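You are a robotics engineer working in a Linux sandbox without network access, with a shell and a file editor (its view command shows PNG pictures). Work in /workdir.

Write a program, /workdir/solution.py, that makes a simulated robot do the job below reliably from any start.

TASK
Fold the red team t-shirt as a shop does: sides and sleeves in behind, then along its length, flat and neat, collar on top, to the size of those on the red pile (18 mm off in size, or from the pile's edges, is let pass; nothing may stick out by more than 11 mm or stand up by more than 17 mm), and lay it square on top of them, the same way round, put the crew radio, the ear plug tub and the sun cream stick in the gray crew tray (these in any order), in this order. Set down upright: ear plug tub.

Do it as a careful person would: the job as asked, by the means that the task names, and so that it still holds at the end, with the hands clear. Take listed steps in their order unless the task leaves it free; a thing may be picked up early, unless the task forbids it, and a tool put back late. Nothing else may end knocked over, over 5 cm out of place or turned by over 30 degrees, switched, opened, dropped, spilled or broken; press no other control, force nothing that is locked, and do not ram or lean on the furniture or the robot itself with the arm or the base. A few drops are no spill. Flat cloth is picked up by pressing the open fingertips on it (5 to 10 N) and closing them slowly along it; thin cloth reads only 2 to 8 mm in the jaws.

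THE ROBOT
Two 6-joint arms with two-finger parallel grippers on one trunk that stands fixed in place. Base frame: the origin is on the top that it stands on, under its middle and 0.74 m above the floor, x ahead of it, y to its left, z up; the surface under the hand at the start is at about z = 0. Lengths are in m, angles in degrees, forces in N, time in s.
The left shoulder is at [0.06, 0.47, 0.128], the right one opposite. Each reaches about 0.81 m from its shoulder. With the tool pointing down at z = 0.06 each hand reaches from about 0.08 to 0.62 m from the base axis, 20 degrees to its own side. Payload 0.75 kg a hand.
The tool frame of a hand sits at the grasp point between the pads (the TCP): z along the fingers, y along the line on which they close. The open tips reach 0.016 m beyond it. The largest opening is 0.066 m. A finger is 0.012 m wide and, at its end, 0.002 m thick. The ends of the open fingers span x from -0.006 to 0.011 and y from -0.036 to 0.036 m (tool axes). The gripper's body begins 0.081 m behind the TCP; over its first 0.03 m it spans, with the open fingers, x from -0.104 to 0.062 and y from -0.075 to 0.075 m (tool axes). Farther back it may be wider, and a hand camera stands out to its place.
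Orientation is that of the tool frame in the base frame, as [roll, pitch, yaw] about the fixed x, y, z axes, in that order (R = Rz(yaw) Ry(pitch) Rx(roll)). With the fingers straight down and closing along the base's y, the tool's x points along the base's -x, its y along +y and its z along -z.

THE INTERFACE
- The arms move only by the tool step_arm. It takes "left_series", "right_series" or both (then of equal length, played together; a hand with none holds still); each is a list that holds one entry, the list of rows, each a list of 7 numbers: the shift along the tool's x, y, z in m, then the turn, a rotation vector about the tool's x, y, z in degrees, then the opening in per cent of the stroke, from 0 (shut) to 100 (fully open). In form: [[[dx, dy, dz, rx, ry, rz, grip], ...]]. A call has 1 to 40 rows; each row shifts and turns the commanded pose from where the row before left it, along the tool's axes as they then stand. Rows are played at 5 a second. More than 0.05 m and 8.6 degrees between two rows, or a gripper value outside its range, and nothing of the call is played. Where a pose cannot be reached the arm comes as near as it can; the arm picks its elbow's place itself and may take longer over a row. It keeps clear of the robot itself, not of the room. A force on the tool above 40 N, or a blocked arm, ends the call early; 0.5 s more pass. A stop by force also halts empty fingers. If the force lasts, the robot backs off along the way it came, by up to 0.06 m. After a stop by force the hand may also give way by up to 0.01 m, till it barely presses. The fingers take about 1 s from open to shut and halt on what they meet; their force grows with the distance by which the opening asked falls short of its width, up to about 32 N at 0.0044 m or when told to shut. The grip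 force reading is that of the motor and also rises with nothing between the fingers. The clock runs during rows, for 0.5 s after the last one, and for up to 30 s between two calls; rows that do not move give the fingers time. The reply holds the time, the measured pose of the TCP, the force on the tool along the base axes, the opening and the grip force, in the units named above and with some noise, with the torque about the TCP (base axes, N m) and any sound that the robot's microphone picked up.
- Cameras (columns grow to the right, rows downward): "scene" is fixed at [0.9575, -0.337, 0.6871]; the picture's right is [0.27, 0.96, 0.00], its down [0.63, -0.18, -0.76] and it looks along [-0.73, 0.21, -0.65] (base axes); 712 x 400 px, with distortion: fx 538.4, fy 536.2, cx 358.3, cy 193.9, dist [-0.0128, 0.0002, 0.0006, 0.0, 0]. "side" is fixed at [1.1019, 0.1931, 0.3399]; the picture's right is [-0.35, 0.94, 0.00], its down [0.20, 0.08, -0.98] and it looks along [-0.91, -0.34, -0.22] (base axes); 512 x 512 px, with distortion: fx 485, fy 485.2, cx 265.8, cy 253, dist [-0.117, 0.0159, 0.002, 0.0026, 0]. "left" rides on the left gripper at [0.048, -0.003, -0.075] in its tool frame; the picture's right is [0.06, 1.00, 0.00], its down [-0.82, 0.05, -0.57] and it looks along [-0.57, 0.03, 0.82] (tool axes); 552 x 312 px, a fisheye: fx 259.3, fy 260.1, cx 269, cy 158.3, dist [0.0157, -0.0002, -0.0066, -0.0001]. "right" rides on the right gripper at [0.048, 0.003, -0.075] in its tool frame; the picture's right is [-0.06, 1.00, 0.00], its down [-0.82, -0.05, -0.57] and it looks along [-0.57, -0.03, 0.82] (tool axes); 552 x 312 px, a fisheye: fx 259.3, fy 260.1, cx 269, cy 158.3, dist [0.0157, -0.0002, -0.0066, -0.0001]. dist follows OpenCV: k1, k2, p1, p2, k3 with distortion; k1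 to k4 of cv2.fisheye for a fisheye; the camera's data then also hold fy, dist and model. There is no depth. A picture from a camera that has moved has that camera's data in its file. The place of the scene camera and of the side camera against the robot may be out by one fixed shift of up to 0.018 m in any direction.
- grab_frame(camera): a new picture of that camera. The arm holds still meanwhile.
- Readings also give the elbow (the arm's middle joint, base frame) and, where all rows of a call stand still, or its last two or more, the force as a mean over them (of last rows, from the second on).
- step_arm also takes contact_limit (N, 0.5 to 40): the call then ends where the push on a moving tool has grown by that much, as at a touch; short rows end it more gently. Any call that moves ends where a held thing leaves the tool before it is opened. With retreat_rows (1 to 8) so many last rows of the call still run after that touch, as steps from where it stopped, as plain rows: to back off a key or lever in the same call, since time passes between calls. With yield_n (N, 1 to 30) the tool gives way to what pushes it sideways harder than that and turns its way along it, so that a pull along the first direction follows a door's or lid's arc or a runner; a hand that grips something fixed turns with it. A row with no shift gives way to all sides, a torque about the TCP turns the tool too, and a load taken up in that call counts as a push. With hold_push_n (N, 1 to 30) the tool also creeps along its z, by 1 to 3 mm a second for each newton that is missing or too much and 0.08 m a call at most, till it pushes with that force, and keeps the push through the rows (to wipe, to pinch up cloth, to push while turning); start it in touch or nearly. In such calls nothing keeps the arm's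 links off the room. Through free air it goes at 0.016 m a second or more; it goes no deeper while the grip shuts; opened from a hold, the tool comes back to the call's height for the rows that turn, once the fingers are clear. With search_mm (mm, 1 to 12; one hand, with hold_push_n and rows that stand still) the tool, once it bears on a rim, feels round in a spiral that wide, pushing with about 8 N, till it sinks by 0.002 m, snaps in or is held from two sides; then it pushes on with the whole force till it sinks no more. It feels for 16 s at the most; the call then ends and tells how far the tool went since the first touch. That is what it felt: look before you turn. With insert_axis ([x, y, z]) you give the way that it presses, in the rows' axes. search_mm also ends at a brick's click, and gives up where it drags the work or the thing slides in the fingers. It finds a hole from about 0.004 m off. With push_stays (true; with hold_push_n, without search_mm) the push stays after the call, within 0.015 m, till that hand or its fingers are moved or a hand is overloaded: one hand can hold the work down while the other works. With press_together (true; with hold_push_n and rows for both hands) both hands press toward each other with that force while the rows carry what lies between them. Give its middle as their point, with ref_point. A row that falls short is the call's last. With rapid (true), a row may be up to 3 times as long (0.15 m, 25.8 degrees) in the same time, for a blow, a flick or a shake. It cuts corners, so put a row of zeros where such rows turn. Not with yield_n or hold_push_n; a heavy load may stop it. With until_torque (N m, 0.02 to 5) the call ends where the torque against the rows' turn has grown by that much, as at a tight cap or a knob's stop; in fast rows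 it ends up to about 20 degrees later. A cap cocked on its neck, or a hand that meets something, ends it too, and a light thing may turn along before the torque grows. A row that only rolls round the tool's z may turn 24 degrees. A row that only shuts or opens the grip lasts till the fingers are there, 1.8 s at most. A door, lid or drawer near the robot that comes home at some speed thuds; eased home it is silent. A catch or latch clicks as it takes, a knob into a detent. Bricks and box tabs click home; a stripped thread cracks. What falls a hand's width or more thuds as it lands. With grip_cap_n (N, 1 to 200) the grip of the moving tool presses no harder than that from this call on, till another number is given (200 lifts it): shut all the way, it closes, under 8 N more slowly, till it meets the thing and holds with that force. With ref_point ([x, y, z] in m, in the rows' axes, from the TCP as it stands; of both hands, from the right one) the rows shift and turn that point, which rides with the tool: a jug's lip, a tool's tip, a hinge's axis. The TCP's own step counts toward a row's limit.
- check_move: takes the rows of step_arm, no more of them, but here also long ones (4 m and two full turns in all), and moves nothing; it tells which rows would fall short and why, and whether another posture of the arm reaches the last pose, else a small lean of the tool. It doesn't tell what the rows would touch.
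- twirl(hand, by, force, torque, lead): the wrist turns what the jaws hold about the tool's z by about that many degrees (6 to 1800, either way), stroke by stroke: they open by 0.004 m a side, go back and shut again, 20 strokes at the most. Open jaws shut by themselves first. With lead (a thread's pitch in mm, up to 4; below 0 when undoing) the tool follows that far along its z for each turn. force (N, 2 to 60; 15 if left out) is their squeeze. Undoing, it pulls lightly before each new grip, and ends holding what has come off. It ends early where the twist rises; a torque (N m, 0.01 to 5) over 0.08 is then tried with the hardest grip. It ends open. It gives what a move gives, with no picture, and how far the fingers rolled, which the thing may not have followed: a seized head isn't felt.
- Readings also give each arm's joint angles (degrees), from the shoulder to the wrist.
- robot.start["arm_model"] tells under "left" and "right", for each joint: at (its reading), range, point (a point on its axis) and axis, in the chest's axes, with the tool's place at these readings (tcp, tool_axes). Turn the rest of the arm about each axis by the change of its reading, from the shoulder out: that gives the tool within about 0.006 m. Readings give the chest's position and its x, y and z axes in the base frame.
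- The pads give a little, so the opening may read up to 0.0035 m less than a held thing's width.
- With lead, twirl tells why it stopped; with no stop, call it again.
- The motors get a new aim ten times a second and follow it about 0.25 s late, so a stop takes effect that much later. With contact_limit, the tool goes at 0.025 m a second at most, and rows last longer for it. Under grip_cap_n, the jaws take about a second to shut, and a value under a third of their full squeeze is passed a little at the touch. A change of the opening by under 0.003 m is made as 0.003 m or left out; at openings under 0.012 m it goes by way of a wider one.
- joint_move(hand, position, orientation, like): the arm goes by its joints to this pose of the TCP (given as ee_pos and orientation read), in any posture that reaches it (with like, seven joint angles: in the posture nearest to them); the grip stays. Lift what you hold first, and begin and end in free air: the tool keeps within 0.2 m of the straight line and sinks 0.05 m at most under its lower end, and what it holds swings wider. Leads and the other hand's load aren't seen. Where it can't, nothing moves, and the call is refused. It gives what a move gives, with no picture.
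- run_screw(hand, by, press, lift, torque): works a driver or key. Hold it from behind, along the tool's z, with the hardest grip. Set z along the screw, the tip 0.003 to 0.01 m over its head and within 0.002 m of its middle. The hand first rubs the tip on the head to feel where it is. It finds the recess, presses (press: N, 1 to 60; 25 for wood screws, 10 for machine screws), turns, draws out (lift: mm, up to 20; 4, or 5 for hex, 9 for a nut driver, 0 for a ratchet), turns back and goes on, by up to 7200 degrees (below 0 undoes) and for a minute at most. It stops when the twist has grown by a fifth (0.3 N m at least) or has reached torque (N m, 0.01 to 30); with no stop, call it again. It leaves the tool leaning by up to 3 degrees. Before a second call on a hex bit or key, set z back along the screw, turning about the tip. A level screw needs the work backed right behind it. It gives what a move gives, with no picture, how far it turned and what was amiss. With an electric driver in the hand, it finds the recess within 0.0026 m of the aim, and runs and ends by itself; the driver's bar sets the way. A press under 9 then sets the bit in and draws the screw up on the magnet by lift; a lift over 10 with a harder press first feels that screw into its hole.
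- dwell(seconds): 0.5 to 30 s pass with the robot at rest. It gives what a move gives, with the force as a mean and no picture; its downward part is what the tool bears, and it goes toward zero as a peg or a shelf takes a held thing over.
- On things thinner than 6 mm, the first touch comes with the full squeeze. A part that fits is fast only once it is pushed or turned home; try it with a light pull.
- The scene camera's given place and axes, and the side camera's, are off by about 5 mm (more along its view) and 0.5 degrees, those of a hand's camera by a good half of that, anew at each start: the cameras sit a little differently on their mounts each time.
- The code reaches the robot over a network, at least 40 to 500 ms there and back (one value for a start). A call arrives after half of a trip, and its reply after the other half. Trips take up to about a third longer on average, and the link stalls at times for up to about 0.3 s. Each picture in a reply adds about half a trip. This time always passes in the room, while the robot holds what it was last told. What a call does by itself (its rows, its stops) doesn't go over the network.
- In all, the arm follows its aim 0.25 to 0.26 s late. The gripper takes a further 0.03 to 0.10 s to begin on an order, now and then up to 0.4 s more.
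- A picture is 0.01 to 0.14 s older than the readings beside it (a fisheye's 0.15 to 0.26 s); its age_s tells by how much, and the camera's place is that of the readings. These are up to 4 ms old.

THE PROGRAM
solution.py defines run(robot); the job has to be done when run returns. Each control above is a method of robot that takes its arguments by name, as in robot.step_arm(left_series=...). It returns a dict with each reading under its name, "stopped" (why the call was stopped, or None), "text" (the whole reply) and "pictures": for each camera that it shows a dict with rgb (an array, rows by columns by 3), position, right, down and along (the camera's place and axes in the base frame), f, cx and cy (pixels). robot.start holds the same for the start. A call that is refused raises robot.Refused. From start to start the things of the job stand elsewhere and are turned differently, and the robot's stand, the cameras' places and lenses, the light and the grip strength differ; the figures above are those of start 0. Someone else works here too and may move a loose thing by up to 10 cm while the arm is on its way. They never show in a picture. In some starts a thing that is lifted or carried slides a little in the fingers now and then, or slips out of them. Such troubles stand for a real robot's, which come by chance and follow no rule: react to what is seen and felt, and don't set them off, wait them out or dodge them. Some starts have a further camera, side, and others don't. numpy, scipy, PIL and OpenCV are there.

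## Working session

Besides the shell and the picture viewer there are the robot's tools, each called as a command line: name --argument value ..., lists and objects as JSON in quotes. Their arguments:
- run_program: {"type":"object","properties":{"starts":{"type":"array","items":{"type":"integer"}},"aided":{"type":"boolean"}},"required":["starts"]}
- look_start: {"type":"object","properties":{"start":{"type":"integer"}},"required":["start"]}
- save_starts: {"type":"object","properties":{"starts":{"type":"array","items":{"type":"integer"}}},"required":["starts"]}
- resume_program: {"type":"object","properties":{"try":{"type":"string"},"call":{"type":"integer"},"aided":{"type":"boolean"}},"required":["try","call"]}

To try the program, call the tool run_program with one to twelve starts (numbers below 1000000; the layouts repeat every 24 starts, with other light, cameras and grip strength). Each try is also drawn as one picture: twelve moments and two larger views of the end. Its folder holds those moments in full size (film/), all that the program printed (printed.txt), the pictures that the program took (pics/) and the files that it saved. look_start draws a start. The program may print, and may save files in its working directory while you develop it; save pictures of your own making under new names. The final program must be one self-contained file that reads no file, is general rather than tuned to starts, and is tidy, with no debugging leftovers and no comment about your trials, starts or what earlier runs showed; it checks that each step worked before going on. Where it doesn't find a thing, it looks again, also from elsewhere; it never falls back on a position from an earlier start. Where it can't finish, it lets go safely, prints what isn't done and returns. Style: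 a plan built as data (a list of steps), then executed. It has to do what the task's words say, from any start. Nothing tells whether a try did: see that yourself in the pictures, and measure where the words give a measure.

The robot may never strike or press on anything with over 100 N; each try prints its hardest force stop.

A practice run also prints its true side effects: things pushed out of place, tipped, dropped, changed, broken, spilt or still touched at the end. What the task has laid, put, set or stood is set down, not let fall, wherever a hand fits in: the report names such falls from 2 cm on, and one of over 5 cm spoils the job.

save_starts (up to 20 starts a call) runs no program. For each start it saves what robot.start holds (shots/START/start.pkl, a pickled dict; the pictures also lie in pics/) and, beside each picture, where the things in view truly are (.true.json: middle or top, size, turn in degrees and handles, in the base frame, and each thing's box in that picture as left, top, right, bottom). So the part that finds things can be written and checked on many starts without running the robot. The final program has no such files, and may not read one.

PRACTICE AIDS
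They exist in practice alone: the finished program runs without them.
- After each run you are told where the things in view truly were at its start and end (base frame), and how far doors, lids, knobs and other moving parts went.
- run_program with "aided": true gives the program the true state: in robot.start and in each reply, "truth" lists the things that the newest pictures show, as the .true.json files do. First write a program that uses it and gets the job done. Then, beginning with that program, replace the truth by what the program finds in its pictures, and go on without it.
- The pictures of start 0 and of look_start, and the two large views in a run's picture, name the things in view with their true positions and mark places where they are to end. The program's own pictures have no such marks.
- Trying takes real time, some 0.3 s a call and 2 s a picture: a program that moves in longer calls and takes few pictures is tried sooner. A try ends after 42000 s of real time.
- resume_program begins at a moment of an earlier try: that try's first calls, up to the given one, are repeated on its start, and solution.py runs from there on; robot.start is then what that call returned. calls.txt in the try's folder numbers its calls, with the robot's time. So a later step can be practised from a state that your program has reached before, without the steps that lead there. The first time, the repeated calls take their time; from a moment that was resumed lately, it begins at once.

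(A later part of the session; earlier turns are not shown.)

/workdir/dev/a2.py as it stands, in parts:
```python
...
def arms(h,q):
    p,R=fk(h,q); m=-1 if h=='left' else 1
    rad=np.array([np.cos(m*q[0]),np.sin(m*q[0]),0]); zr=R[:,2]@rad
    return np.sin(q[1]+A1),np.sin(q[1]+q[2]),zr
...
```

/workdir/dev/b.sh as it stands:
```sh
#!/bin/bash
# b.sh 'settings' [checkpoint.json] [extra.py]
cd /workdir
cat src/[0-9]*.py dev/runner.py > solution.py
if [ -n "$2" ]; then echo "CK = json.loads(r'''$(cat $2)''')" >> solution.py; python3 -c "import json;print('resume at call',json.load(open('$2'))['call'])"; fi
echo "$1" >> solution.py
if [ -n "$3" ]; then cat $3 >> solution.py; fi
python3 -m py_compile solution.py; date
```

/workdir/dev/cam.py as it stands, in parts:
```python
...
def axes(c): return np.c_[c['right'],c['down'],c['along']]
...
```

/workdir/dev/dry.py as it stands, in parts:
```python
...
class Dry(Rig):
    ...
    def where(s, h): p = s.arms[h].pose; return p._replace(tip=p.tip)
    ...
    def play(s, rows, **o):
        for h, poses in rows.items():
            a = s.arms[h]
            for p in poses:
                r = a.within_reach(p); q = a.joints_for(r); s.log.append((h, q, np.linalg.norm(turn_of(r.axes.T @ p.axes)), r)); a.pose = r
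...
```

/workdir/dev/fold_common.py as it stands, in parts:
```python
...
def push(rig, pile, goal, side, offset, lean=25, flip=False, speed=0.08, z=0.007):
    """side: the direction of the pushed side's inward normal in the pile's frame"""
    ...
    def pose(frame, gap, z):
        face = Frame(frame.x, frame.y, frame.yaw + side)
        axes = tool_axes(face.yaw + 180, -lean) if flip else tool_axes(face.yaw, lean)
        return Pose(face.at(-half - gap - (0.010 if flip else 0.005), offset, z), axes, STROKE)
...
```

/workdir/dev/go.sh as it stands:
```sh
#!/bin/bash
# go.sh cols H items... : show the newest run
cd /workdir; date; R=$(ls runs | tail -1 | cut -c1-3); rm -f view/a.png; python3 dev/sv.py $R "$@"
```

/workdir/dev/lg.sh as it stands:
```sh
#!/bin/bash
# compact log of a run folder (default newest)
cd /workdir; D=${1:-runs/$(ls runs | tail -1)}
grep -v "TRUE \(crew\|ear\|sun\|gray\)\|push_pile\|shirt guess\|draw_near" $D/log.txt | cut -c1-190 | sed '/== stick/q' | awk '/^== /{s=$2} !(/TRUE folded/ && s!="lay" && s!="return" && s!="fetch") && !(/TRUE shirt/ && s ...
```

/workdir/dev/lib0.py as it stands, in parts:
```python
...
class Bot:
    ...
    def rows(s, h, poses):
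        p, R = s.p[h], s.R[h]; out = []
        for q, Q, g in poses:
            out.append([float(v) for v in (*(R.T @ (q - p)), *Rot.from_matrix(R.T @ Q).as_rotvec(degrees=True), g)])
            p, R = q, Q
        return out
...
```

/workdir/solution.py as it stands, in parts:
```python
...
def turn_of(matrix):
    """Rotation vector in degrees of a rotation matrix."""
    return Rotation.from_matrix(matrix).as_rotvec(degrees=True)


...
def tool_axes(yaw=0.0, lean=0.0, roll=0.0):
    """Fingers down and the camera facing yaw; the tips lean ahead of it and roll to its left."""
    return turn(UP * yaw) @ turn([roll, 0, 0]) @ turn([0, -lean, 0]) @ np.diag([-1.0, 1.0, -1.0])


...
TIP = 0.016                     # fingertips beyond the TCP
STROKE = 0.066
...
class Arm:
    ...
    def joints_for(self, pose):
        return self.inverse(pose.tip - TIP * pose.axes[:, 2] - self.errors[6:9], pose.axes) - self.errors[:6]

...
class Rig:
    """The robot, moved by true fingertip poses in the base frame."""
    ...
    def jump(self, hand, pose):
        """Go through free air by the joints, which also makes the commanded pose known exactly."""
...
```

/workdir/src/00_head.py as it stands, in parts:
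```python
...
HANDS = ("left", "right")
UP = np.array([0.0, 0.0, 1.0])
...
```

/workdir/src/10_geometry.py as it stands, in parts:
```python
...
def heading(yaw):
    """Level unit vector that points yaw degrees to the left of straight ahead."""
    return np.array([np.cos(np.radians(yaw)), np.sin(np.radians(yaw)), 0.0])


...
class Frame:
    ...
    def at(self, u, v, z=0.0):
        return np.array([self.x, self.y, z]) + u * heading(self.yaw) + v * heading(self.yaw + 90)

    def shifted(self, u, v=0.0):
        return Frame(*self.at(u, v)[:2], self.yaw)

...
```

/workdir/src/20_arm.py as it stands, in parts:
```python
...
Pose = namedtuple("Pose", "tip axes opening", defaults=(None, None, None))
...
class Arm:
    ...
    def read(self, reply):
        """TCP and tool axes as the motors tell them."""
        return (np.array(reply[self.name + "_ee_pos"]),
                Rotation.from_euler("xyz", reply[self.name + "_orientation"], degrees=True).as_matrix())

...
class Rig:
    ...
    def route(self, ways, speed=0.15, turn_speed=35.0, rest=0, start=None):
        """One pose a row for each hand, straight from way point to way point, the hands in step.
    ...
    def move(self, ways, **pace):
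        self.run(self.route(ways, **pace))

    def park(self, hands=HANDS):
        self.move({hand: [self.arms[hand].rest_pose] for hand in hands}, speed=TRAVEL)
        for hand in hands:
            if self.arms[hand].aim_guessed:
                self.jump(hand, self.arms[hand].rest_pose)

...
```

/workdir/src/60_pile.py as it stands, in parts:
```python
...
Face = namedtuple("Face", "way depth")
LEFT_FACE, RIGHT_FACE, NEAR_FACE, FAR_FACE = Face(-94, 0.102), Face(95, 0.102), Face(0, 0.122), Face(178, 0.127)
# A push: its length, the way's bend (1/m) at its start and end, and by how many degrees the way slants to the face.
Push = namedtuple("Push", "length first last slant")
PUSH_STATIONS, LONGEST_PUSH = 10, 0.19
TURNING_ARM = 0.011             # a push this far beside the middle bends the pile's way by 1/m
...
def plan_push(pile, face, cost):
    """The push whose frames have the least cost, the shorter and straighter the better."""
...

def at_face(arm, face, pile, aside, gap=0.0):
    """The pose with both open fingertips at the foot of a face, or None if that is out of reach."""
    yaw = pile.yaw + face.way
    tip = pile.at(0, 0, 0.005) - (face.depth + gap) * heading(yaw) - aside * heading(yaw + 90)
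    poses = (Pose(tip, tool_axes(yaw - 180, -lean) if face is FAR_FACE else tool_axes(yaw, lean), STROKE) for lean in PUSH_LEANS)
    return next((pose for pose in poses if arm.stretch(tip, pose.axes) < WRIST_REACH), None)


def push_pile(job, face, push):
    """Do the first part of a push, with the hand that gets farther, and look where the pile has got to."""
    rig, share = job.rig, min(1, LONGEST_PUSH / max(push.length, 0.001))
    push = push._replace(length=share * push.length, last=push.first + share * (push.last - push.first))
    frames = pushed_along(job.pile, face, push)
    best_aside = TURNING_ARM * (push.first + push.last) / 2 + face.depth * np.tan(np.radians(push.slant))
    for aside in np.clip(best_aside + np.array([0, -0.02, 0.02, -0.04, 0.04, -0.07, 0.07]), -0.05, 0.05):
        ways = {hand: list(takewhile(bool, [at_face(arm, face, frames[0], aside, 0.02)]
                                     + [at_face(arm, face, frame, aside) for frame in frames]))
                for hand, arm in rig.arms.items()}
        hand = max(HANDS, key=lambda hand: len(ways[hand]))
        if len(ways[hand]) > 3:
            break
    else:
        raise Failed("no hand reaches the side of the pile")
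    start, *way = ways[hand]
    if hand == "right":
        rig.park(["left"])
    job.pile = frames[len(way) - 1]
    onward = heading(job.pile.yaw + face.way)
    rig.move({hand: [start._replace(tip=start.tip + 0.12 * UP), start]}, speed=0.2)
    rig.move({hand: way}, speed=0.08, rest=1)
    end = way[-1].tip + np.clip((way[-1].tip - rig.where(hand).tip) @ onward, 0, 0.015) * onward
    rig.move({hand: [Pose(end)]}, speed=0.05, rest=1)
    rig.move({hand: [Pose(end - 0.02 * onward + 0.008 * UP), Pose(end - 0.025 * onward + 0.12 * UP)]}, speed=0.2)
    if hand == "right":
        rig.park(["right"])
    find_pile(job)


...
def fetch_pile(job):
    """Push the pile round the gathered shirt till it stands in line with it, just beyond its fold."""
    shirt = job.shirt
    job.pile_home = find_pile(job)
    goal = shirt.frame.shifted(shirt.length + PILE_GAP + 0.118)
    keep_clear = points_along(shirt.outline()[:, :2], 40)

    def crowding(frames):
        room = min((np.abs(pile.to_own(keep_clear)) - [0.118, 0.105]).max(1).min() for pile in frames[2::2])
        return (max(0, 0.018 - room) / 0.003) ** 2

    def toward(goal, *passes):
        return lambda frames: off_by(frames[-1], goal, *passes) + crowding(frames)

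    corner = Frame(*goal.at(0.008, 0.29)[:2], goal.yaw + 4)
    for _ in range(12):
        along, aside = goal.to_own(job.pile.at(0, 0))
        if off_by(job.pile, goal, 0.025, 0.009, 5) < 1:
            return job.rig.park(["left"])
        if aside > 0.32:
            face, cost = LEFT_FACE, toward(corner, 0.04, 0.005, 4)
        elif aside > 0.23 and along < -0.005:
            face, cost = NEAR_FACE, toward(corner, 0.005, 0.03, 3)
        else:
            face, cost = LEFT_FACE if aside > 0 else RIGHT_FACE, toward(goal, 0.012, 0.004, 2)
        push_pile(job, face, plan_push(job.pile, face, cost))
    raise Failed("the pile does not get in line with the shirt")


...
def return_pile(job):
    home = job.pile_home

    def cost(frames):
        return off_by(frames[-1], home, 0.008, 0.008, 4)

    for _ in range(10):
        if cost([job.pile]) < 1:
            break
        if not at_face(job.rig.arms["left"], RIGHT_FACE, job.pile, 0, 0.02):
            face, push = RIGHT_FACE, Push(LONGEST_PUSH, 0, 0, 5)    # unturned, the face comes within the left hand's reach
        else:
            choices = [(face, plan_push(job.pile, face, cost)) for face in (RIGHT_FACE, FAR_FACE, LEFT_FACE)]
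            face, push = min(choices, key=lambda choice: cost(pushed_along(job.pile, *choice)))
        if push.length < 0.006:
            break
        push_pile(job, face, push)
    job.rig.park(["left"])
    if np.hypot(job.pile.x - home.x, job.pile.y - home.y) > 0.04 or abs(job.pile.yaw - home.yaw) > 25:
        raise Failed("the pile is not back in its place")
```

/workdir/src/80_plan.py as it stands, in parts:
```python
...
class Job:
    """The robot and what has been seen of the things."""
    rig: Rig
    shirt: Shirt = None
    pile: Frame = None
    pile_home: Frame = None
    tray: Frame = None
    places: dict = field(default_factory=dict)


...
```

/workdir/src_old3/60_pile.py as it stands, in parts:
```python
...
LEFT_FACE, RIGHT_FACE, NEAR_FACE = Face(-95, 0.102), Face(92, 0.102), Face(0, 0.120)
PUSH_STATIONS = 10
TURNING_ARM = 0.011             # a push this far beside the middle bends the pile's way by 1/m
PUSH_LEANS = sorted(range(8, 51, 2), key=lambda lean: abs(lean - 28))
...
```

```bash
cd /workdir && dev/lg.sh; B=0.0,0.7,-0.25,0.35 CR=0.09 dev/go.sh 3 330 left:-2,-1 length:-2 lay:-2,-1,-4,-6,-5 return:-3
```

```text
== shirt t=0 real=0 call=0
   match (80,-10,0.0) 0.91
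   open shirt (82,-0,-0.1) len 504 skew 0 
== pile t=59 real=62 call=43
   match (410,395,0.0) 0.68
   pile guess (410,395,0.0) fit (411,399,-1.1) misfit 0.9 seen 0.94 [view 1]
== right t=66 real=69 call=48
   match (80,0,-0.1) 0.87
   pinch #53 t=71.2 l [135, -103, 27] e[-2, 2, 2] F[-1, 2, 2] w40.0 | r [547, -99, 28] e[0, -1, 3] F[1, 0, 2] w40.0
   pinch #54 t=76.0 l [137, -105, 11] e[0, 0, 0] F[0, -4, -4] w3.2 | r [545, -98, 15] e[-1, 0, 4] F[1, 0, -4] w3.5
   carry #55 t=78.8 l [156, 70, 193] e[1, -2, 1] F[2, -9, 1] w3.2 | r [549, 2, 122] e[-2, 0, 2] F[5, 5, -3] w3.5
   carry #56 t=82.0 l [136, -150, 14] e[2, 0, 1] F[-1, 14, -1] w3.2 | r [545, -141, 14] e[-1, 2, 1] F[-9, -5, 0] w3.5
   shirt fit   (78,-64,0.2) len 504 skew -5 -1:[108, 91, 95] misfit 0.8 seen 0.84 [view 4]
   TRUE shirt corners [[575, 121, 2], [187, 211, 2], [114, -167, 12], [574, -159, 11]] own [[577, -85, 2], [575, 121, 2], [187, 211, 2], [181, -16, 4]] neck [97, -66, 2] top 0.022
== left t=92 real=225 call=63
   match (75,-70,0.2) 0.89
   pinch #68 t=98.6 r [132, 39, 26] e[-1, -2, 1] F[0, 1, 3] w39.4 | l [541, 42, 28] e[-1, 3, 3] F[-1, 1, 2] w39.7
   pinch #69 t=103.6 r [132, 40, 11] e[-1, -1, 0] F[0, 1, -4] w2.9 | l [541, 39, 14] e[-1, -1, 3] F[1, -2, -4] w3.2
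   carry #70 t=106.4 r [152, -137, 191] e[-2, 0, -2] F[3, 7, 0] w2.9 | l [546, -56, 114] e[-1, 0, -1] F[13, -15, 1] w2.9
   carry #71 t=109.9 r [131, 116, 13] e[2, -2, 0] F[-1, -14, 0] w2.9 | l [542, 118, 14] e[0, 1, 1] F[8, -8, -2] w2.9
   shirt fit   (85,25,0.9) len 495 skew 1 -1:[108, 96, 102] 1:[106, 101, 100] misfit 1.2 seen 0.96 [view 4]
   TRUE shirt corners [[568, 132, 9], [111, 131, 17], [115, -81, 10], [579, -69, 3]] own [[579, -6, 2], [568, 65, 1], [178, -19, 6], [186, 78, 2]] neck [101, 21, 2] top 0.023
== length t=119 real=403 call=78
   match (95,25,0.9) 0.76
   pinch #83 t=124.3 l [339, 113, 24] e[-1, 2, -1] F[2, 0, 2] w49.9 | r [342, -49, 27] e[0, -2, 2] F[0, 0, 3] w49.9
   STOP 84 step_arm stopped in row 9 (right hand): the held thing left the tool; the commanded pose is now the measured one | time_s: 128.0 left_ee_pos: [0.3407, 0.119, 0.0204] left_orientat
   pinch #84 t=128.0 l [344, 107, 8] e[0, 0, 0] F[-1, 1, 3] w15.7 | r [344, -44, 8] e[0, 0, 0] F[2, 1, 3] w15.4
   pinch #85 t=130.2 l [341, 109, 9] e[1, -1, -2] F[1, -2, -4] w4.8 | r [344, -46, 11] e[2, 1, 0] F[4, 6, -4] w6.7
   carry #86 t=134.7 l [321, 112, 18] e[-2, 0, -2] F[-4, 3, 2] w4.8 | r [323, -49, 19] e[-2, 0, -1] F[-4, -4, 4] w6.7
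   shirt fit   (101,29,-0.5) len 239 skew -3 -1:[109, 104, 98] 1:[106, 112, 94] misfit 1.0 seen 1.00 [view 4]
   TRUE shirt corners [[337, 122, 13], [128, 135, 14], [127, -79, 10], [342, -66, 18]] own [[290, -7, 1], [277, 74, 1], [188, -18, 5], [200, 78, 9]] neck [115, 23, 2] top 0.043
== fetch t=146 real=588 call=95
   pile guess (411,399,-1.1) fit (411,399,-1.0) misfit 0.9 seen 0.94 [view 0]
   pile guess (419,311,3.9) fit (400,309,2.3) misfit 0.8 seen 0.92 [view 1]
   STOP 105 step_arm stopped in row 3 (left hand): the force on the tool passed its limit at 49 N (the readings are from after the stop); the commanded pose is now the measured one | time_s:
Not done: bring the pile within reach of both hands (the move ended early: stopped in row 3 (left hand): the force on the tool passed its limit at 49 N (the readings are from after the stop)
   raise_hand #108 t=170.1 l [259, 303, 4] e[0, 0, 0] F[-2, 2, 6] w65.9
   TRUE folded team t-shirt [396, 311, 31] 93.0 0
   TRUE folded team t-shirt [397, 307, 10] 91.0 0
== end t=177 real=621 call=115
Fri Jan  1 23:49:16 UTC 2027
```

View /workdir/view/a.png

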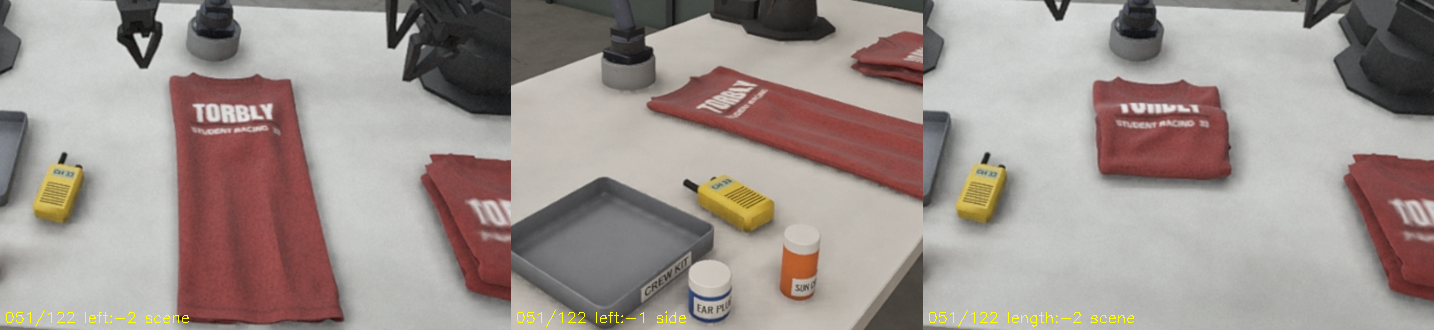

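```bash
cd /workdir; sed -n '/== fetch/,$p' runs/051_start122/log.txt | cut -c1-420; sed -n '100,108p' runs/051_start122/calls.txt | cut -c1-400; grep -h "push_pile" runs/050_start105/log.txt runs/048_start105/log.txt | awk '$5+0<300 || 1' | sed -n '7,9p;40,42p'; grep -A3 "push_pile #120" runs/048_start105/log.txt
```

```text
== fetch t=146 real=588 call=95
   pile guess (411,399,-1.1) fit (411,399,-1.0) misfit 0.9 seen 0.94 [view 0]
   push_pile #98 t=155.2 l [397, 523, 8] e[-1, 0, 3] F[0, 2, 2] w65.6
   push_pile #99 t=158.5 l [395, 415, 5] e[-1, 2, 0] F[3, 1, -2] w65.6
   push_pile #100 t=159.5 l [396, 413, 5] e[0, 2, 0] F[7, 2, -3] w65.6
   pile guess (419,311,3.9) fit (400,309,2.3) misfit 0.8 seen 0.92 [view 1]
   push_pile #104 t=167.2 l [259, 303, 4] e[0, 2, -1] F[-3, 0, 9] w65.6
   STOP 105 step_arm stopped in row 3 (left hand): the force on the tool passed its limit at 49 N (the readings are from after the stop); the commanded pose is now the measured one | time_s: 168.3 left_ee_pos: [0.2471, 0.3036, 0.0183] left_orientation: [179.3, 27.5, -179.4] left_ft_force: [-2.1, 0.8, 5.5] left_wrist_torque: [0.12, 0.2, 0.13] left_width: 0.0659 left_grip_force: 1.5 left_joint angles: [60.8, -9.0, 0.0,
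   push_pile #105 t=168.3 l [259, 303, 4] e[0, 0, 0] F[-2, 1, 6] w65.9
Not done: bring the pile within reach of both hands (the move ended early: stopped in row 3 (left hand): the force on the tool passed its limit at 49 N (the readings are from after the stop); the commanded pose is now the measured one)
   raise_hand #108 t=170.1 l [259, 303, 4] e[0, 0, 0] F[-2, 2, 6] w65.9
   TRUE shirt corners [[337, 122, 13], [128, 135, 14], [127, -79, 10], [342, -66, 18]] own [[290, -7, 1], [277, 74, 1], [188, -18, 5], [200, 78, 9]] neck [115, 23, 2] top 0.043
   TRUE crew radio [384, -236, 15] 80.0 0
   TRUE ear plug tub [477, -397, 23] 66.0 0
   TRUE sun cream stick [530, -316, 35] 85.0 0
   TRUE gray crew tray [335, -400, 15] 90.0 0
   TRUE folded team t-shirt [396, 311, 31] 93.0 0
   TRUE folded team t-shirt [397, 307, 10] 91.0 0
== end t=177 real=621 call=115
100 159.5 s step_arm
101 161.0 s step_arm
102 164.2 s step_arm
103 164.3 s grab_frame
104 167.2 s step_arm
105 168.3 s step_arm
106 168.5 s grab_frame
107 168.7 s grab_frame
108 170.1 s step_arm
   push_pile #123 t=200.8 l [234, 304, 7] e[-1, 0, 2] F[1, -1, 4] w65.8
   push_pile #124 t=204.0 l [358, 321, 5] e[-1, 0, 0] F[-5, 1, 1] w65.8
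   push_pile #125 t=205.0 l [360, 321, 5] e[-1, 0, 0] F[-5, 3, 1] w65.8
   push_pile #120 t=201.1 l [217, 287, 6] e[1, -1, 1] F[0, -1, 3] w66.0
   push_pile #121 t=204.3 l [380, 285, 4] e[-5, 0, -1] F[-12, 6, 8] w66.0
   push_pile #122 t=205.3 l [382, 284, 4] e[-8, -1, -1] F[-20, 8, 15] w66.0
   push_pile #120 t=201.1 l [217, 287, 6] e[1, -1, 1] F[0, -1, 3] w66.0
   push_pile #121 t=204.3 l [380, 285, 4] e[-5, 0, -1] F[-12, 6, 8] w66.0
   push_pile #122 t=205.3 l [382, 284, 4] e[-8, -1, -1] F[-20, 8, 15] w66.0
   pile guess (507,287,-0.7) fit (504,283,-1.7) misfit 0.8 seen 0.96 [view 3]
```

```bash
cd /workdir && cat > dev/ed.py <<'E'
def edit(p, *pairs):
    s = open(p).read()
    for a, b in pairs:
        assert s.count(a) == 1, (p, a, s.count(a))
        s = s.replace(a, b)
    open(p, 'w').write(s)
E
python3 - <<'E'
exec(open('/workdir/dev/ed.py').read())
edit('src/60_pile.py',
('PUSH_STATIONS, LONGEST_PUSH = 10, 0.19', 'PUSH_STATIONS = 10\nFETCHING_PUSH, RETURNING_PUSH = 0.12, 0.19      # the longest between two looks'),
('def at_face(arm, face, pile, aside, gap=0.0):', 'def at_face(job, hand, face, pile, aside, gap=0.0):'),
('    yaw = pile.yaw + face.way\n    tip = pile.at(0, 0, 0.005)', '    arm, yaw = job.rig.arms[hand], pile.yaw + face.way\n    tip = pile.at(0, 0, job.push_height)'),
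('def push_pile(job, face, push):', 'def push_pile(job, face, push, longest):'),
('min(1, LONGEST_PUSH / max(push.length, 0.001))', 'min(1, longest / max(push.length, 0.001))'),
('''        ways = {hand: list(takewhile(bool, [at_face(arm, face, frames[0], aside, 0.02)]
                                     + [at_face(arm, face, frame, aside) for frame in frames]))
                for hand, arm in rig.arms.items()}
''', '''        ways = {hand: list(takewhile(bool, [at_face(job, hand, face, frames[0], aside, 0.02)]
                                     + [at_face(job, hand, face, frame, aside) for frame in frames])) for hand in HANDS}
'''),
('''    job.pile = frames[len(way) - 1]
    onward = heading(job.pile.yaw + face.way)
    rig.move({hand: [start._replace(tip=start.tip + 0.12 * UP), start]}, speed=0.2)
    rig.move({hand: way}, speed=0.08, rest=1)
    end = way[-1].tip + np.clip((way[-1].tip - rig.where(hand).tip) @ onward, 0, 0.015) * onward
    rig.move({hand: [Pose(end)]}, speed=0.05, rest=1)
    rig.move({hand: [Pose(end - 0.02 * onward + 0.008 * UP), Pose(end - 0.025 * onward + 0.12 * UP)]}, speed=0.2)
    if hand == "right":
        rig.park(["right"])
''', '''    rig.move({hand: [start._replace(tip=start.tip + 0.12 * UP), start._replace(tip=start.tip + 0.03 * UP)]}, speed=0.2)
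    stop = rig.play(rig.route({hand: [start] + way}, speed=0.08))
    if stop:
        job.push_height += 0.002
    tip = rig.where(hand).tip
    job.pile = frames[min(range(len(way)), key=lambda i: np.linalg.norm(way[i].tip - tip))]
    back = -0.02 * heading(job.pile.yaw + face.way)
    rig.move({hand: [Pose(tip + back + 0.008 * UP), Pose(tip + back + 0.12 * UP)]}, speed=0.2)
    if hand == "right" or stop:
        rig.park([hand])
'''),
('push_pile(job, face, plan_push(job.pile, face, cost))\n    raise', 'push_pile(job, face, plan_push(job.pile, face, cost), FETCHING_PUSH)\n    raise'),
('for _ in range(12):', 'for _ in range(16):'),
('at_face(job.rig.arms["left"], RIGHT_FACE, job.pile, 0, 0.02)', 'at_face(job, "left", RIGHT_FACE, job.pile, 0, 0.02)'),
('Push(LONGEST_PUSH, 0, 0, 5) ', 'Push(RETURNING_PUSH, 0, 0, 2) '),
('        push_pile(job, face, push)\n', '        push_pile(job, face, push, RETURNING_PUSH)\n'))
edit('src/80_plan.py', ('    tray: Frame = None\n', '    push_height: float = 0.009      # of the fingertips; raised if they catch on the table\n    tray: Frame = None\n'))
E
grep -h "push_pile" runs/050_start105/log.txt runs/048_start105/log.txt runs/051_start122/log.txt | awk 'NR%3==2' | cut -c1-90; python3 dev/dry.py 8 13 0 2
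```

```text
   push_pile #112 t=179.2 l [328, 487, 8] e[3, 8, 3] F[3, 7, 5] w65.8
   push_pile #118 t=192.1 l [353, 430, 9] e[3, 6, 4] F[3, 4, 3] w65.6
   push_pile #124 t=204.0 l [358, 321, 5] e[-1, 0, 0] F[-5, 1, 1] w65.8
   push_pile #130 t=215.9 l [483, 283, 6] e[0, 2, 1] F[-7, 3, 2] w65.8
   push_pile #136 t=228.0 l [491, 153, 10] e[6, 7, 5] F[-7, 6, 4] w65.8
   push_pile #175 t=288.8 r [485, 85, 8] e[6, -3, 3] F[-3, -3, 3] w65.6
   push_pile #183 t=304.3 r [469, 115, 8] e[5, -3, 3] F[-9, -11, 4] w65.6
   push_pile #190 t=320.4 l [464, 262, 5] e[0, -2, 0] F[10, -9, -2] w66.0
   push_pile #196 t=335.9 l [420, 402, 6] e[0, -3, 1] F[8, -4, -3] w66.0
   push_pile #202 t=348.3 l [463, 443, 6] e[0, 0, 1] F[12, -2, -2] w66.0
   push_pile #208 t=359.9 l [290, 443, 6] e[1, -1, 1] F[3, -3, -1] w66.0
   push_pile #109 t=179.0 l [330, 485, 8] e[1, 5, 3] F[4, 6, 4] w66.0
   push_pile #115 t=192.4 l [364, 396, 5] e[-1, 2, 0] F[-8, 2, 3] w65.8
   push_pile #121 t=204.3 l [380, 285, 4] e[-5, 0, -1] F[-12, 6, 8] w66.0
   push_pile #127 t=216.0 l [499, 237, 6] e[-1, 2, 1] F[-6, 3, 2] w66.0
   push_pile #133 t=228.1 l [489, 106, 5] e[-1, 4, 0] F[-8, 6, 0] w66.0
   push_pile #99 t=158.5 l [395, 415, 5] e[-1, 2, 0] F[3, 1, -2] w65.6
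   push_pile #105 t=168.3 l [259, 303, 4] e[0, 0, 0] F[-2, 1, 6] w65.9
8 x0 0.077 y 0.05 pile(0.359,0.476,-20) pkg(0.087,0.045); 
    fetch(0.36,0.48,-20)(0.35,0.36,1)(0.47,0.35,3)(0.48,0.35,4)(0.48,0.23,3)(0.48,0.11,1)(0.48,0.05,0); 
    return(0.46,0.20,0)(0.43,0.38,0)(0.33,0.43,-26)(0.36,0.48,-21)
13 x0 0.127 y 0.05 pile(0.477,0.426,-3) pkg(0.080,0.045); 
    fetch(0.48,0.43,-3)(0.47,0.33,4)(0.47,0.21,3)(0.47,0.09,1)(0.47,0.05,0); 
    return(0.45,0.21,0)(0.47,0.40,-5)(0.48,0.43,-3)
0 x0 0.077 y 0.10 pile(0.330,0.530,27) pkg(0.087,0.045); 
    fetch(0.33,0.53,27)(0.39,0.43,23)(0.42,0.33,5)(0.48,0.34,4)(0.48,0.22,3)(0.48,0.10,1)(0.48,0.05,0); 
    return(0.46,0.20,0)(0.43,0.38,0)(0.35,0.54,32)(0.33,0.53,28)
2 x0 0.077 y 0.00 pile(0.406,0.400,-1) pkg(0.087,0.030); 
    fetch(0.41,0.40,-1)(0.41,0.32,4)(0.48,0.32,4)(0.48,0.20,3)(0.48,0.08,1)(0.48,0.03,0); 
    return(0.46,0.20,0)(0.43,0.39,0)(0.40,0.39,-1)
```

```bash
cd /workdir && python3 - <<'E'
exec(open('/workdir/dev/ed.py').read())
edit('src/60_pile.py',
('Face(-94, 0.102), Face(95, 0.102)', 'Face(-94, 0.099), Face(95, 0.099)'),
('''        if not at_face(job, "left", RIGHT_FACE, job.pile, 0, 0.02):
            face, push = RIGHT_FACE, Push(RETURNING_PUSH, 0, 0, 2)    # unturned, the face comes within the left hand's reach
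''', '''        beyond_reach = next((way for way in np.arange(0, 0.3, 0.01)
                             if at_face(job, "left", RIGHT_FACE, job.pile.shifted(0, way), 0, 0.02)), 0)
        if beyond_reach:
            face, push = RIGHT_FACE, Push(beyond_reach + 0.02, 0, 0, 5)
'''))
E
python3 dev/dry.py 8 13 0 2 9 6 | grep return;  dev/b.sh "STOP='tray'; SIDES=('lay',)"
```

```text
    return(0.45,0.21,0)(0.39,0.39,5)(0.38,0.48,-15)(0.36,0.48,-19)
    return(0.44,0.21,0)(0.47,0.40,-7)(0.47,0.43,-3)
    return(0.45,0.21,0)(0.40,0.40,16)(0.33,0.53,27)
    return(0.44,0.22,0)(0.41,0.40,-1)
    return(0.44,0.21,0)(0.39,0.40,3)(0.37,0.53,-17)
    return(0.45,0.21,0)(0.39,0.39,20)(0.32,0.49,27)
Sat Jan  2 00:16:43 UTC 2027
```

run_program --starts '[128]' --aided true

```text
start 128: the program ran to its end; ended at 179 s after 110 calls; force stops 0; side effects: te pile was pushed out of place; picture: runs/052_start128/film.png
truly, at the start (base frame, m): red team t-shirt middle [0.321, 0.05, 0.002], its own corners (two of the hem, then the upper outer ends) [[0.581, -0.132, 0.002], [0.581, 0.232, 0.003], [0.194, 0.324, 0.003], [0.194, -0.224, 0.003]], the middle of its top edge [0.097, 0.05, 0.002], 100% lying open; crew radio middle [0.502, -0.259, 0.015], turned 82.0 degrees; gray crew tray top [0.335, -0.35, 0.004], turned 90.0 degrees; ear plug tub middle [0.541, -0.353, 0.023], turned 69.0 degrees; sun cream stick middle [0.482, -0.428, 0.035], turned 88.0 degrees; folded team t-shirt middle [0.359, 0.476, 0.031], turned 70.0 degrees; folded team t-shirt middle [0.36, 0.47, 0.01], turned 67.0 degrees; gray crew tray middle [0.335, -0.35, 0.015], turned 90.0 degrees
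truly, at the end (base frame, m): red team t-shirt middle [0.244, 0.04, 0.015], its own corners (two of the hem, then the upper outer ends) [[0.285, -0.009, 0.001], [0.278, 0.08, 0.001], [0.191, -0.009, 0.009], [0.21, 0.078, 0.018]], the middle of its top edge [0.115, 0.04, 0.002], 28% lying open; crew radio middle [0.502, -0.259, 0.015], turned 82.0 degrees; gray crew tray top [0.335, -0.35, 0.004], turned 90.0 degrees; ear plug tub middle [0.541, -0.353, 0.023], turned 69.0 degrees; sun cream stick middle [0.482, -0.428, 0.035], turned 88.0 degrees; folded team t-shirt middle [0.35, 0.354, 0.031], turned 92.0 degrees; gray crew tray middle [0.335, -0.35, 0.015], turned 90.0 degrees; folded team t-shirt middle [0.354, 0.358, 0.01], turned 89.0 degrees
   STOP 100 step_arm None | time_s: 169.8 left_ee_pos: [0.1964, 0.3584, 0.0651] left_orientation: [-177.8, 28.9, -178.3] left_ft_force: [-1.0, -0.7, 2.2] left_wrist_torque: [0.08, 0.1, 0.14] left_width: 0.066 left_grip_force: 0.0 left_joint angles: [69.5, -38.4, 0.0, 160.7, -34.8, 51.0, 91.4] left_elbow: [0.011, 0.6012, 0.3997
Not done: bring the pile within reach of both hands (the move ended early: out of reach)
== end t=178 real=606 call=110
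```

```bash
cd /workdir && dev/lg.sh; B=0.0,0.7,-0.25,0.35 CR=0.09 dev/go.sh 3 330 left:-2,-1 length:-2 lay:-2,-1,-4,-6,-5 return:-3
```

```text
== shirt t=0 real=0 call=0
   match (85,50,0.0) 0.88
   open shirt (70,50,-0.3) len 504 skew 0 
== pile t=59 real=60 call=43
   match (355,475,-20.0) 0.91
   pile guess (355,475,-20.0) fit (355,474,-20.9) misfit 0.9 seen 0.95 [view 1]
== right t=66 real=67 call=48
   match (70,50,-0.3) 0.92
   pinch #53 t=71.5 l [124, -57, 25] e[0, -1, 0] F[1, -1, 2] w40.0 | r [535, -50, 26] e[0, 0, 1] F[3, 3, 2] w40.0
   pinch #54 t=80.2 l [125, -55, 10] e[0, 0, -1] F[1, -1, -5] w4.2 | r [535, -50, 13] e[0, -1, 2] F[-1, -1, -4] w3.4
   carry #55 t=83.1 l [143, 121, 194] e[0, -1, 2] F[2, -9, 2] w4.2 | r [538, 52, 125] e[-2, 1, 5] F[6, 6, -2] w3.4
   carry #56 t=86.6 l [124, -105, 13] e[2, 0, 0] F[0, 0, 1] w4.2 | r [533, -98, 14] e[-1, 2, 1] F[10, 9, -2] w3.4
   shirt fit   (67,-15,-0.0) len 505 skew -4 -1:[104, 94, 96] misfit 0.8 seen 0.83 [view 4]
   TRUE shirt corners [[576, 169, 2], [188, 259, 2], [113, -117, 13], [574, -111, 11]] own [[574, -36, 2], [576, 169, 2], [188, 259, 2], [186, 37, 1]] neck [97, -17, 2] top 0.02
== left t=96 real=244 call=63
   match (65,-20,-0.0) 0.88
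   pinch #68 t=102.9 r [119, 91, 28] e[-3, -1, 3] F[1, 2, 3] w39.8 | l [532, 84, 25] e[0, -1, 0] F[2, -1, 3] w39.5
   pinch #69 t=107.8 r [121, 91, 11] e[-2, -1, 0] F[1, 3, -4] w3.1 | l [530, 85, 11] e[-1, 0, 0] F[1, -1, -5] w3.1
   carry #70 t=110.8 r [140, -82, 188] e[0, 0, -1] F[3, 9, 2] w3.1 | l [537, -12, 120] e[1, -1, 4] F[-1, 2, -4] w3.1
   carry #71 t=114.2 r [120, 134, 13] e[1, -4, 0] F[-1, -14, 0] w3.1 | l [529, 127, 15] e[-2, -3, 2] F[-9, 5, 0] w3.1
   shirt fit   (74,40,-0.5) len 491 skew -2 -1:[111, 101, 106] 1:[110, 103, 105] misfit 1.1 seen 0.97 [view 4]
   TRUE shirt corners [[569, 146, 13], [112, 150, 12], [116, -69, 8], [577, -68, 2]] own [[577, -12, 2], [571, 76, 1], [174, -8, 5], [194, 78, 1]] neck [100, 37, 2] top 0.02
== length t=124 real=389 call=78
   match (80,40,-0.5) 0.82
   pinch #83 t=129.1 l [329, 122, 25] e[-1, 1, 0] F[0, 0, 2] w49.9 | r [327, -44, 27] e[-2, -1, 2] F[2, 0, 3] w49.9
   pinch #84 t=133.9 l [330, 120, 12] e[-1, -1, 1] F[-1, -1, -4] w4.9 | r [329, -43, 13] e[0, 0, 2] F[2, 2, -4] w4.7
   carry #85 t=138.4 l [312, 122, 21] e[-1, -2, 1] F[-4, 3, 3] w4.9 | r [309, -45, 23] e[-3, 1, 3] F[-5, -6, 2] w4.7
   shirt fit   (90,42,-1.3) len 240 skew 1 -1:[107, 110, 102] 1:[106, 111, 101] misfit 1.2 seen 1.00 [view 4]
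   TRUE shirt corners [[337, 143, 15], [132, 151, 12], [129, -66, 5], [331, -67, 8]] own [[285, -9, 1], [278, 80, 1], [191, -9, 9], [210, 78, 18]] neck [115, 40, 2] top 0.043
== fetch t=148 real=575 call=92
   pile guess (355,474,-20.9) fit (354,474,-20.7) misfit 1.0 seen 0.95 [view 0]
   fetch_pile #96 t=161.8 l [307, 462, 11] e[4, 5, 2] F[4, 6, 3] w65.8
   pile guess (341,355,-0.0) fit (344,353,1.2) misfit 0.6 seen 0.93 [view 1]
   STOP 100 step_arm None | time_s: 169.8 left_ee_pos: [0.1964, 0.3584, 0.0651] left_orientation: [-177.8, 28.9, -178.3] left_ft_force: [-1.0, -0.7, 2.2] left_wrist_torque: [0.08, 0.1, 0.14]
Not done: bring the pile within reach of both hands (the move ended early: out of reach)
   raise_hand #103 t=171.7 l [201, 365, 49] e[0, 0, 0] F[-1, 0, 3] w66.0
   TRUE folded team t-shirt [350, 354, 31] 92.0 0
   TRUE folded team t-shirt [354, 358, 10] 89.0 0
== end t=178 real=606 call=110
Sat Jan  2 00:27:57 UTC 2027
```

View /workdir/view/a.png

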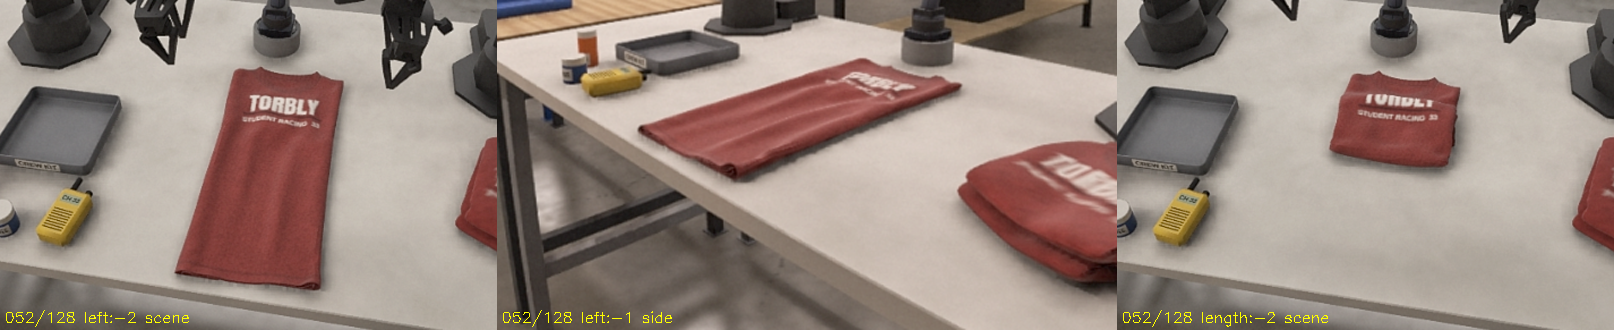

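```bash
cd /workdir && cat src/[0-9]*.py > solution.py && cat >> solution.py <<'E'

def run(robot):
    rig = Rig(robot); arm = rig.arms['left']
    rig.jump('left', Pose(np.array([0.26, 0.30, 0.15]), tool_axes(0, 20), STROKE))
    print(robot.start['arm_model']['left'])
    out = open('log.txt', 'w')
    def check(pose):
        tcp = pose.tip - TIP * pose.axes[:, 2]; rows = []; at = arm.aim
        for t in (tcp + 0.12 * UP, tcp):
            rows.append([*map(float, at[1].T @ (t - at[0])), *map(float, turn_of(at[1].T @ pose.axes)), 100.0]); at = (t, pose.axes)
        return robot.check_move(left_series=[rows])['text']
    for lean in (10, 20, 28, 36):
        for x in (0.17, 0.19, 0.21, 0.23):
            for y in (0.26, 0.29, 0.32, 0.35, 0.38):
                p = Pose(np.array([x, y, 0.009]), tool_axes(0, lean)); w = p.tip - 0.216 * p.axes[:, 2] - arm.shoulder
                print(lean, x, y, f'{np.hypot(*w[:2]):.3f}', np.round(arm.joints_for(p)).tolist(), check(p)[:170].replace('\n', ' '), file=out, flush=True)
E
```

```text
(no output)
```

run_program --starts '[128]' --aided true

```text
start 128: the program ran to its end; ended at 16 s after 81 calls; force stops 0; side effects: none; picture: runs/053_start128/film.png
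truly, at the start (base frame, m): red team t-shirt middle [0.321, 0.05, 0.002], its own corners (two of the hem, then the upper outer ends) [[0.581, -0.132, 0.002], [0.581, 0.232, 0.003], [0.194, 0.324, 0.003], [0.194, -0.224, 0.003]], the middle of its top edge [0.097, 0.05, 0.002], 100% lying open; crew radio middle [0.502, -0.259, 0.015], turned 82.0 degrees; gray crew tray top [0.335, -0.35, 0.004], turned 90.0 degrees; ear plug tub middle [0.541, -0.353, 0.023], turned 69.0 degrees; sun cream stick middle [0.482, -0.428, 0.035], turned 88.0 degrees; folded team t-shirt middle [0.359, 0.476, 0.031], turned 70.0 degrees; folded team t-shirt middle [0.36, 0.47, 0.01], turned 67.0 degrees; gray crew tray middle [0.335, -0.35, 0.015], turned 90.0 degrees
truly, at the end (base frame, m): red team t-shirt middle [0.321, 0.05, 0.002], its own corners (two of the hem, then the upper outer ends) [[0.581, -0.132, 0.002], [0.581, 0.232, 0.003], [0.194, 0.324, 0.003], [0.194, -0.224, 0.003]], the middle of its top edge [0.097, 0.05, 0.002], 100% lying open; crew radio middle [0.502, -0.259, 0.015], turned 82.0 degrees; gray crew tray top [0.335, -0.35, 0.004], turned 90.0 degrees; ear plug tub middle [0.541, -0.353, 0.023], turned 69.0 degrees; sun cream stick middle [0.482, -0.428, 0.035], turned 88.0 degrees; folded team t-shirt middle [0.359, 0.476, 0.031], turned 70.0 degrees; folded team t-shirt middle [0.36, 0.47, 0.01], turned 67.0 degrees; gray crew tray middle [0.335, -0.35, 0.015], turned 90.0 degrees
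{'at': [0.02, -3.77, 0.0, 99.19, -0.14, 85.47, -0.17], 'range': [[-175.0, 175.0], [-104.0, 70.0], [0.0, 0.0], [2.0, 178.0], [-175.0, 175.0], [-105.0, 126.0], [-175.0, 175.0]], 'point': [[0.06, 0.47, -0.048], [0.06, 0.47, 0.0], [0.06, 0.47, 0.0], [0.0997, 0.47, 0.3033], [0.2988, 0.4699, 0.2844], [0.3984, 0.4699, 0.2749], [0.3967, 0.4701, 0.1702]], 'axis': [[0.0, 0.0, -1.0], [0.0004, 1.0, 0.0], [0.0, 0.0, 0.0], [0.0004, 1.0, 0.0], [-0.9955, 0.0004, 0.0945], [0.0007, 1.0, 0.0025], [0.0156, -0.0025, 0.9999]], 'slides': [False, False, False, False, False, False, False], 'tcp': [0.3953, 0.4704, 0.0752], 'tool_axes': [[-0.9999, 0.0027, 0.0148], [0.0028, 1.0, 0.0024], [-0.0148, 0.0025, -0.9999]]}
```

```bash
cd /workdir && cut -c1-200 runs/053_start128/log.txt | sort -k4,4 | awk 'NR<=44' ; grep -c . runs/053_start128/log.txt; cut -c1-200 runs/053_start128/log.txt | sort -k4,4 | awk 'NR>44' | cut -d']' -f2 | sort | uniq -c
```

```text
28 0.17 0.38 0.090 [-85.0, -36.0, 169.0, 37.0, 50.0, -110.0] left hand would fall short: row 2 (row 2: the arm would meet the robot's body; short by 0.084 m and 0.0 degrees; no clear posture reaches t
36 0.19 0.38 0.090 [-88.0, -30.0, 171.0, 50.0, 50.0, -125.0] left hand would fall short: row 2 (row 2: the arm would meet the robot's body; short by 0.078 m and 0.0 degrees; no clear posture reaches t
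36 0.17 0.38 0.092 [-101.0, -29.0, 171.0, 45.0, 55.0, -132.0] left hand would fall short: row 2 (row 2: the arm would meet the robot's body; short by 0.101 m and 0.0 degrees; no clear posture reaches 
36 0.21 0.38 0.093 [-76.0, -29.0, 171.0, 56.0, 43.0, -120.0] left hand would fall short: row 2 (row 2: the arm would meet the robot's body; short by 0.049 m and 0.0 degrees; no clear posture reaches t
28 0.19 0.38 0.094 [-72.0, -34.0, 169.0, 40.0, 44.0, -101.0] left hand would fall short: row 2 (row 2: the arm would meet the robot's body; short by 0.062 m and 0.0 degrees; no clear posture reaches t
20 0.17 0.38 0.097 [-68.0, -37.0, 167.0, 26.0, 46.0, -86.0] left hand would fall short: row 2 (row 2: the arm would meet the robot's body; short by 0.081 m and 0.0 degrees; no clear posture reaches th
36 0.23 0.38 0.100 [-64.0, -27.0, 170.0, 62.0, 37.0, -115.0] left hand would fall short: row 2 (row 2: the arm would meet the robot's body; short by 0.04 m and 0.0 degrees; no clear posture reaches th
28 0.21 0.38 0.102 [-62.0, -32.0, 168.0, 42.0, 38.0, -94.0] left hand would fall short: row 2 (row 2: the arm would meet the robot's body; short by 0.04 m and 0.0 degrees; no clear posture reaches the
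20 0.19 0.38 0.106 [-58.0, -34.0, 166.0, 26.0, 41.0, -77.0] left hand would fall short: row 2 (row 2: the arm would meet the robot's body; short by 0.057 m and 0.0 degrees; no clear posture reaches th
28 0.23 0.38 0.113 [-53.0, -28.0, 166.0, 44.0, 33.0, -88.0] left hand would fall short: row 2 (row 2: the arm would meet the robot's body; short by 0.022 m and 0.0 degrees; no clear posture reaches th
10 0.17 0.38 0.116 [-51.0, -34.0, 163.0, 11.0, 45.0, -59.0] left hand would fall short: row 2 (row 2: the arm would meet the robot's body; short by 0.08 m and 0.0 degrees; no clear posture reaches the
20 0.21 0.38 0.118 [-50.0, -31.0, 164.0, 26.0, 37.0, -69.0] left hand would fall short: row 2 (row 2: the arm would meet the robot's body; short by 0.032 m and 0.0 degrees; no clear posture reaches th
28 0.17 0.35 0.120 [-86.0, -26.0, 165.0, 40.0, 47.0, -115.0] left hand would fall short: row 2 (row 2: the arm would meet the robot's body; short by 0.064 m and 0.0 degrees; no clear posture reaches t
36 0.19 0.35 0.120 [-89.0, -21.0, 166.0, 52.0, 48.0, -129.0] left hand would fall short: row 2 (row 2: the arm would meet the robot's body; short by 0.054 m and 0.0 degrees; no clear posture reaches t
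36 0.17 0.35 0.121 [-98.0, -21.0, 166.0, 48.0, 52.0, -134.0] left hand would fall short: row 2 (row 2: the arm would meet the robot's body; short by 0.068 m and 0.0 degrees; no clear posture reaches t
36 0.21 0.35 0.122 [-79.0, -21.0, 166.0, 57.0, 43.0, -125.0] left hand would fall short: row 2 (row 2: the arm would meet the robot's body; short by 0.044 m and 0.0 degrees; no clear posture reaches t
28 0.19 0.35 0.123 [-77.0, -26.0, 164.0, 42.0, 43.0, -109.0] left hand would fall short: row 2 (row 2: the arm would meet the robot's body; short by 0.046 m and 0.0 degrees; no clear posture reaches t
20 0.17 0.35 0.125 [-73.0, -29.0, 163.0, 28.0, 44.0, -94.0] left hand would fall short: row 2 (row 2: the arm would meet the robot's body; short by 0.059 m and 0.0 degrees; no clear posture reaches th
36 0.23 0.35 0.127 [-70.0, -19.0, 165.0, 62.0, 39.0, -122.0] left hand would fall short: row 2 (row 2: the arm would meet the robot's body; short by 0.015 m and 0.0 degrees; no clear posture reaches t
10 0.19 0.38 0.129 [-44.0, -30.0, 161.0, 10.0, 42.0, -51.0] left hand would fall short: row 2 (row 2: the arm would meet the robot's body; short by 0.046 m and 0.0 degrees; no clear posture reaches th
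28 0.21 0.35 0.129 [-68.0, -24.0, 163.0, 44.0, 38.0, -103.0] left hand would fall short: row 2 (row 2: the arm would meet the robot's body; short by 0.036 m and 0.0 degrees; no clear posture reaches t
20 0.19 0.35 0.132 [-65.0, -27.0, 161.0, 29.0, 40.0, -86.0] left hand would fall short: row 2 (row 2: the arm would meet the robot's body; short by 0.038 m and 0.0 degrees; no clear posture reaches th
20 0.23 0.38 0.132 [-43.0, -27.0, 161.0, 25.0, 33.0, -63.0] every row is in reach
28 0.23 0.35 0.138 [-60.0, -22.0, 162.0, 46.0, 34.0, -98.0] every row is in reach
10 0.17 0.35 0.140 [-59.0, -27.0, 159.0, 12.0, 43.0, -68.0] left hand would fall short: row 2 (row 2: the arm would meet the robot's body; short by 0.053 m and 0.0 degrees; no clear posture reaches th
20 0.21 0.35 0.142 [-58.0, -24.0, 160.0, 29.0, 37.0, -80.0] left hand would fall short: row 2 (row 2: the arm would meet the robot's body; short by 0.023 m and 0.0 degrees; another posture of the arm 
10 0.21 0.38 0.144 [-39.0, -26.0, 158.0, 10.0, 40.0, -46.0] every row is in reach
28 0.17 0.32 0.150 [-87.0, -19.0, 159.0, 41.0, 46.0, -117.0] left hand would fall short: row 2 (row 2: the arm would meet the robot's body; short by 0.037 m and 0.0 degrees; no clear posture reaches t
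36 0.19 0.32 0.150 [-89.0, -14.0, 161.0, 53.0, 47.0, -131.0] left hand would fall short: row 2 (row 2: the arm would meet the robot's body; short by 0.037 m and 0.0 degrees; no clear posture reaches t
36 0.17 0.32 0.151 [-96.0, -14.0, 161.0, 49.0, 50.0, -134.0] left hand would fall short: row 2 (row 2: the arm would meet the robot's body; short by 0.045 m and 0.0 degrees; no clear posture reaches t
10 0.19 0.35 0.152 [-52.0, -24.0, 157.0, 12.0, 41.0, -61.0] left hand would fall short: row 2 (row 2: the arm would meet the robot's body; short by 0.027 m and 0.0 degrees; no clear posture reaches th
36 0.21 0.32 0.152 [-81.0, -14.0, 160.0, 57.0, 44.0, -128.0] left hand would fall short: row 2 (row 2: the arm would meet the robot's body; short by 0.015 m and 0.0 degrees; no clear posture reaches t
28 0.19 0.32 0.153 [-79.0, -18.0, 159.0, 43.0, 42.0, -113.0] left hand would fall short: row 2 (row 2: the arm would meet the robot's body; short by 0.006 m and 0.0 degrees; no clear posture reaches t
20 0.17 0.32 0.154 [-76.0, -21.0, 158.0, 29.0, 43.0, -98.0] left hand would fall short: row 2 (row 2: the arm would meet the robot's body; short by 0.029 m and 0.0 degrees; no clear posture reaches th
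20 0.23 0.35 0.154 [-51.0, -21.0, 158.0, 28.0, 34.0, -74.0] every row is in reach
36 0.23 0.32 0.156 [-74.0, -13.0, 160.0, 61.0, 40.0, -125.0] every row is in reach
28 0.21 0.32 0.158 [-72.0, -17.0, 158.0, 45.0, 39.0, -108.0] every row is in reach
10 0.23 0.38 0.160 [-34.0, -22.0, 156.0, 9.0, 38.0, -41.0] every row is in reach
20 0.19 0.32 0.160 [-69.0, -20.0, 157.0, 30.0, 40.0, -92.0] every row is in reach
10 0.21 0.35 0.164 [-47.0, -21.0, 155.0, 11.0, 40.0, -55.0] every row is in reach
28 0.23 0.32 0.165 [-65.0, -16.0, 157.0, 47.0, 36.0, -103.0] every row is in reach
10 0.17 0.32 0.167 [-64.0, -21.0, 155.0, 13.0, 42.0, -74.0] every row is in reach
20 0.21 0.32 0.168 [-63.0, -18.0, 155.0, 30.0, 37.0, -86.0] every row is in reach
10 0.19 0.32 0.176 [-58.0, -18.0, 153.0, 13.0, 41.0, -68.0] every row is in reach
80
     36  every row is in reach
```

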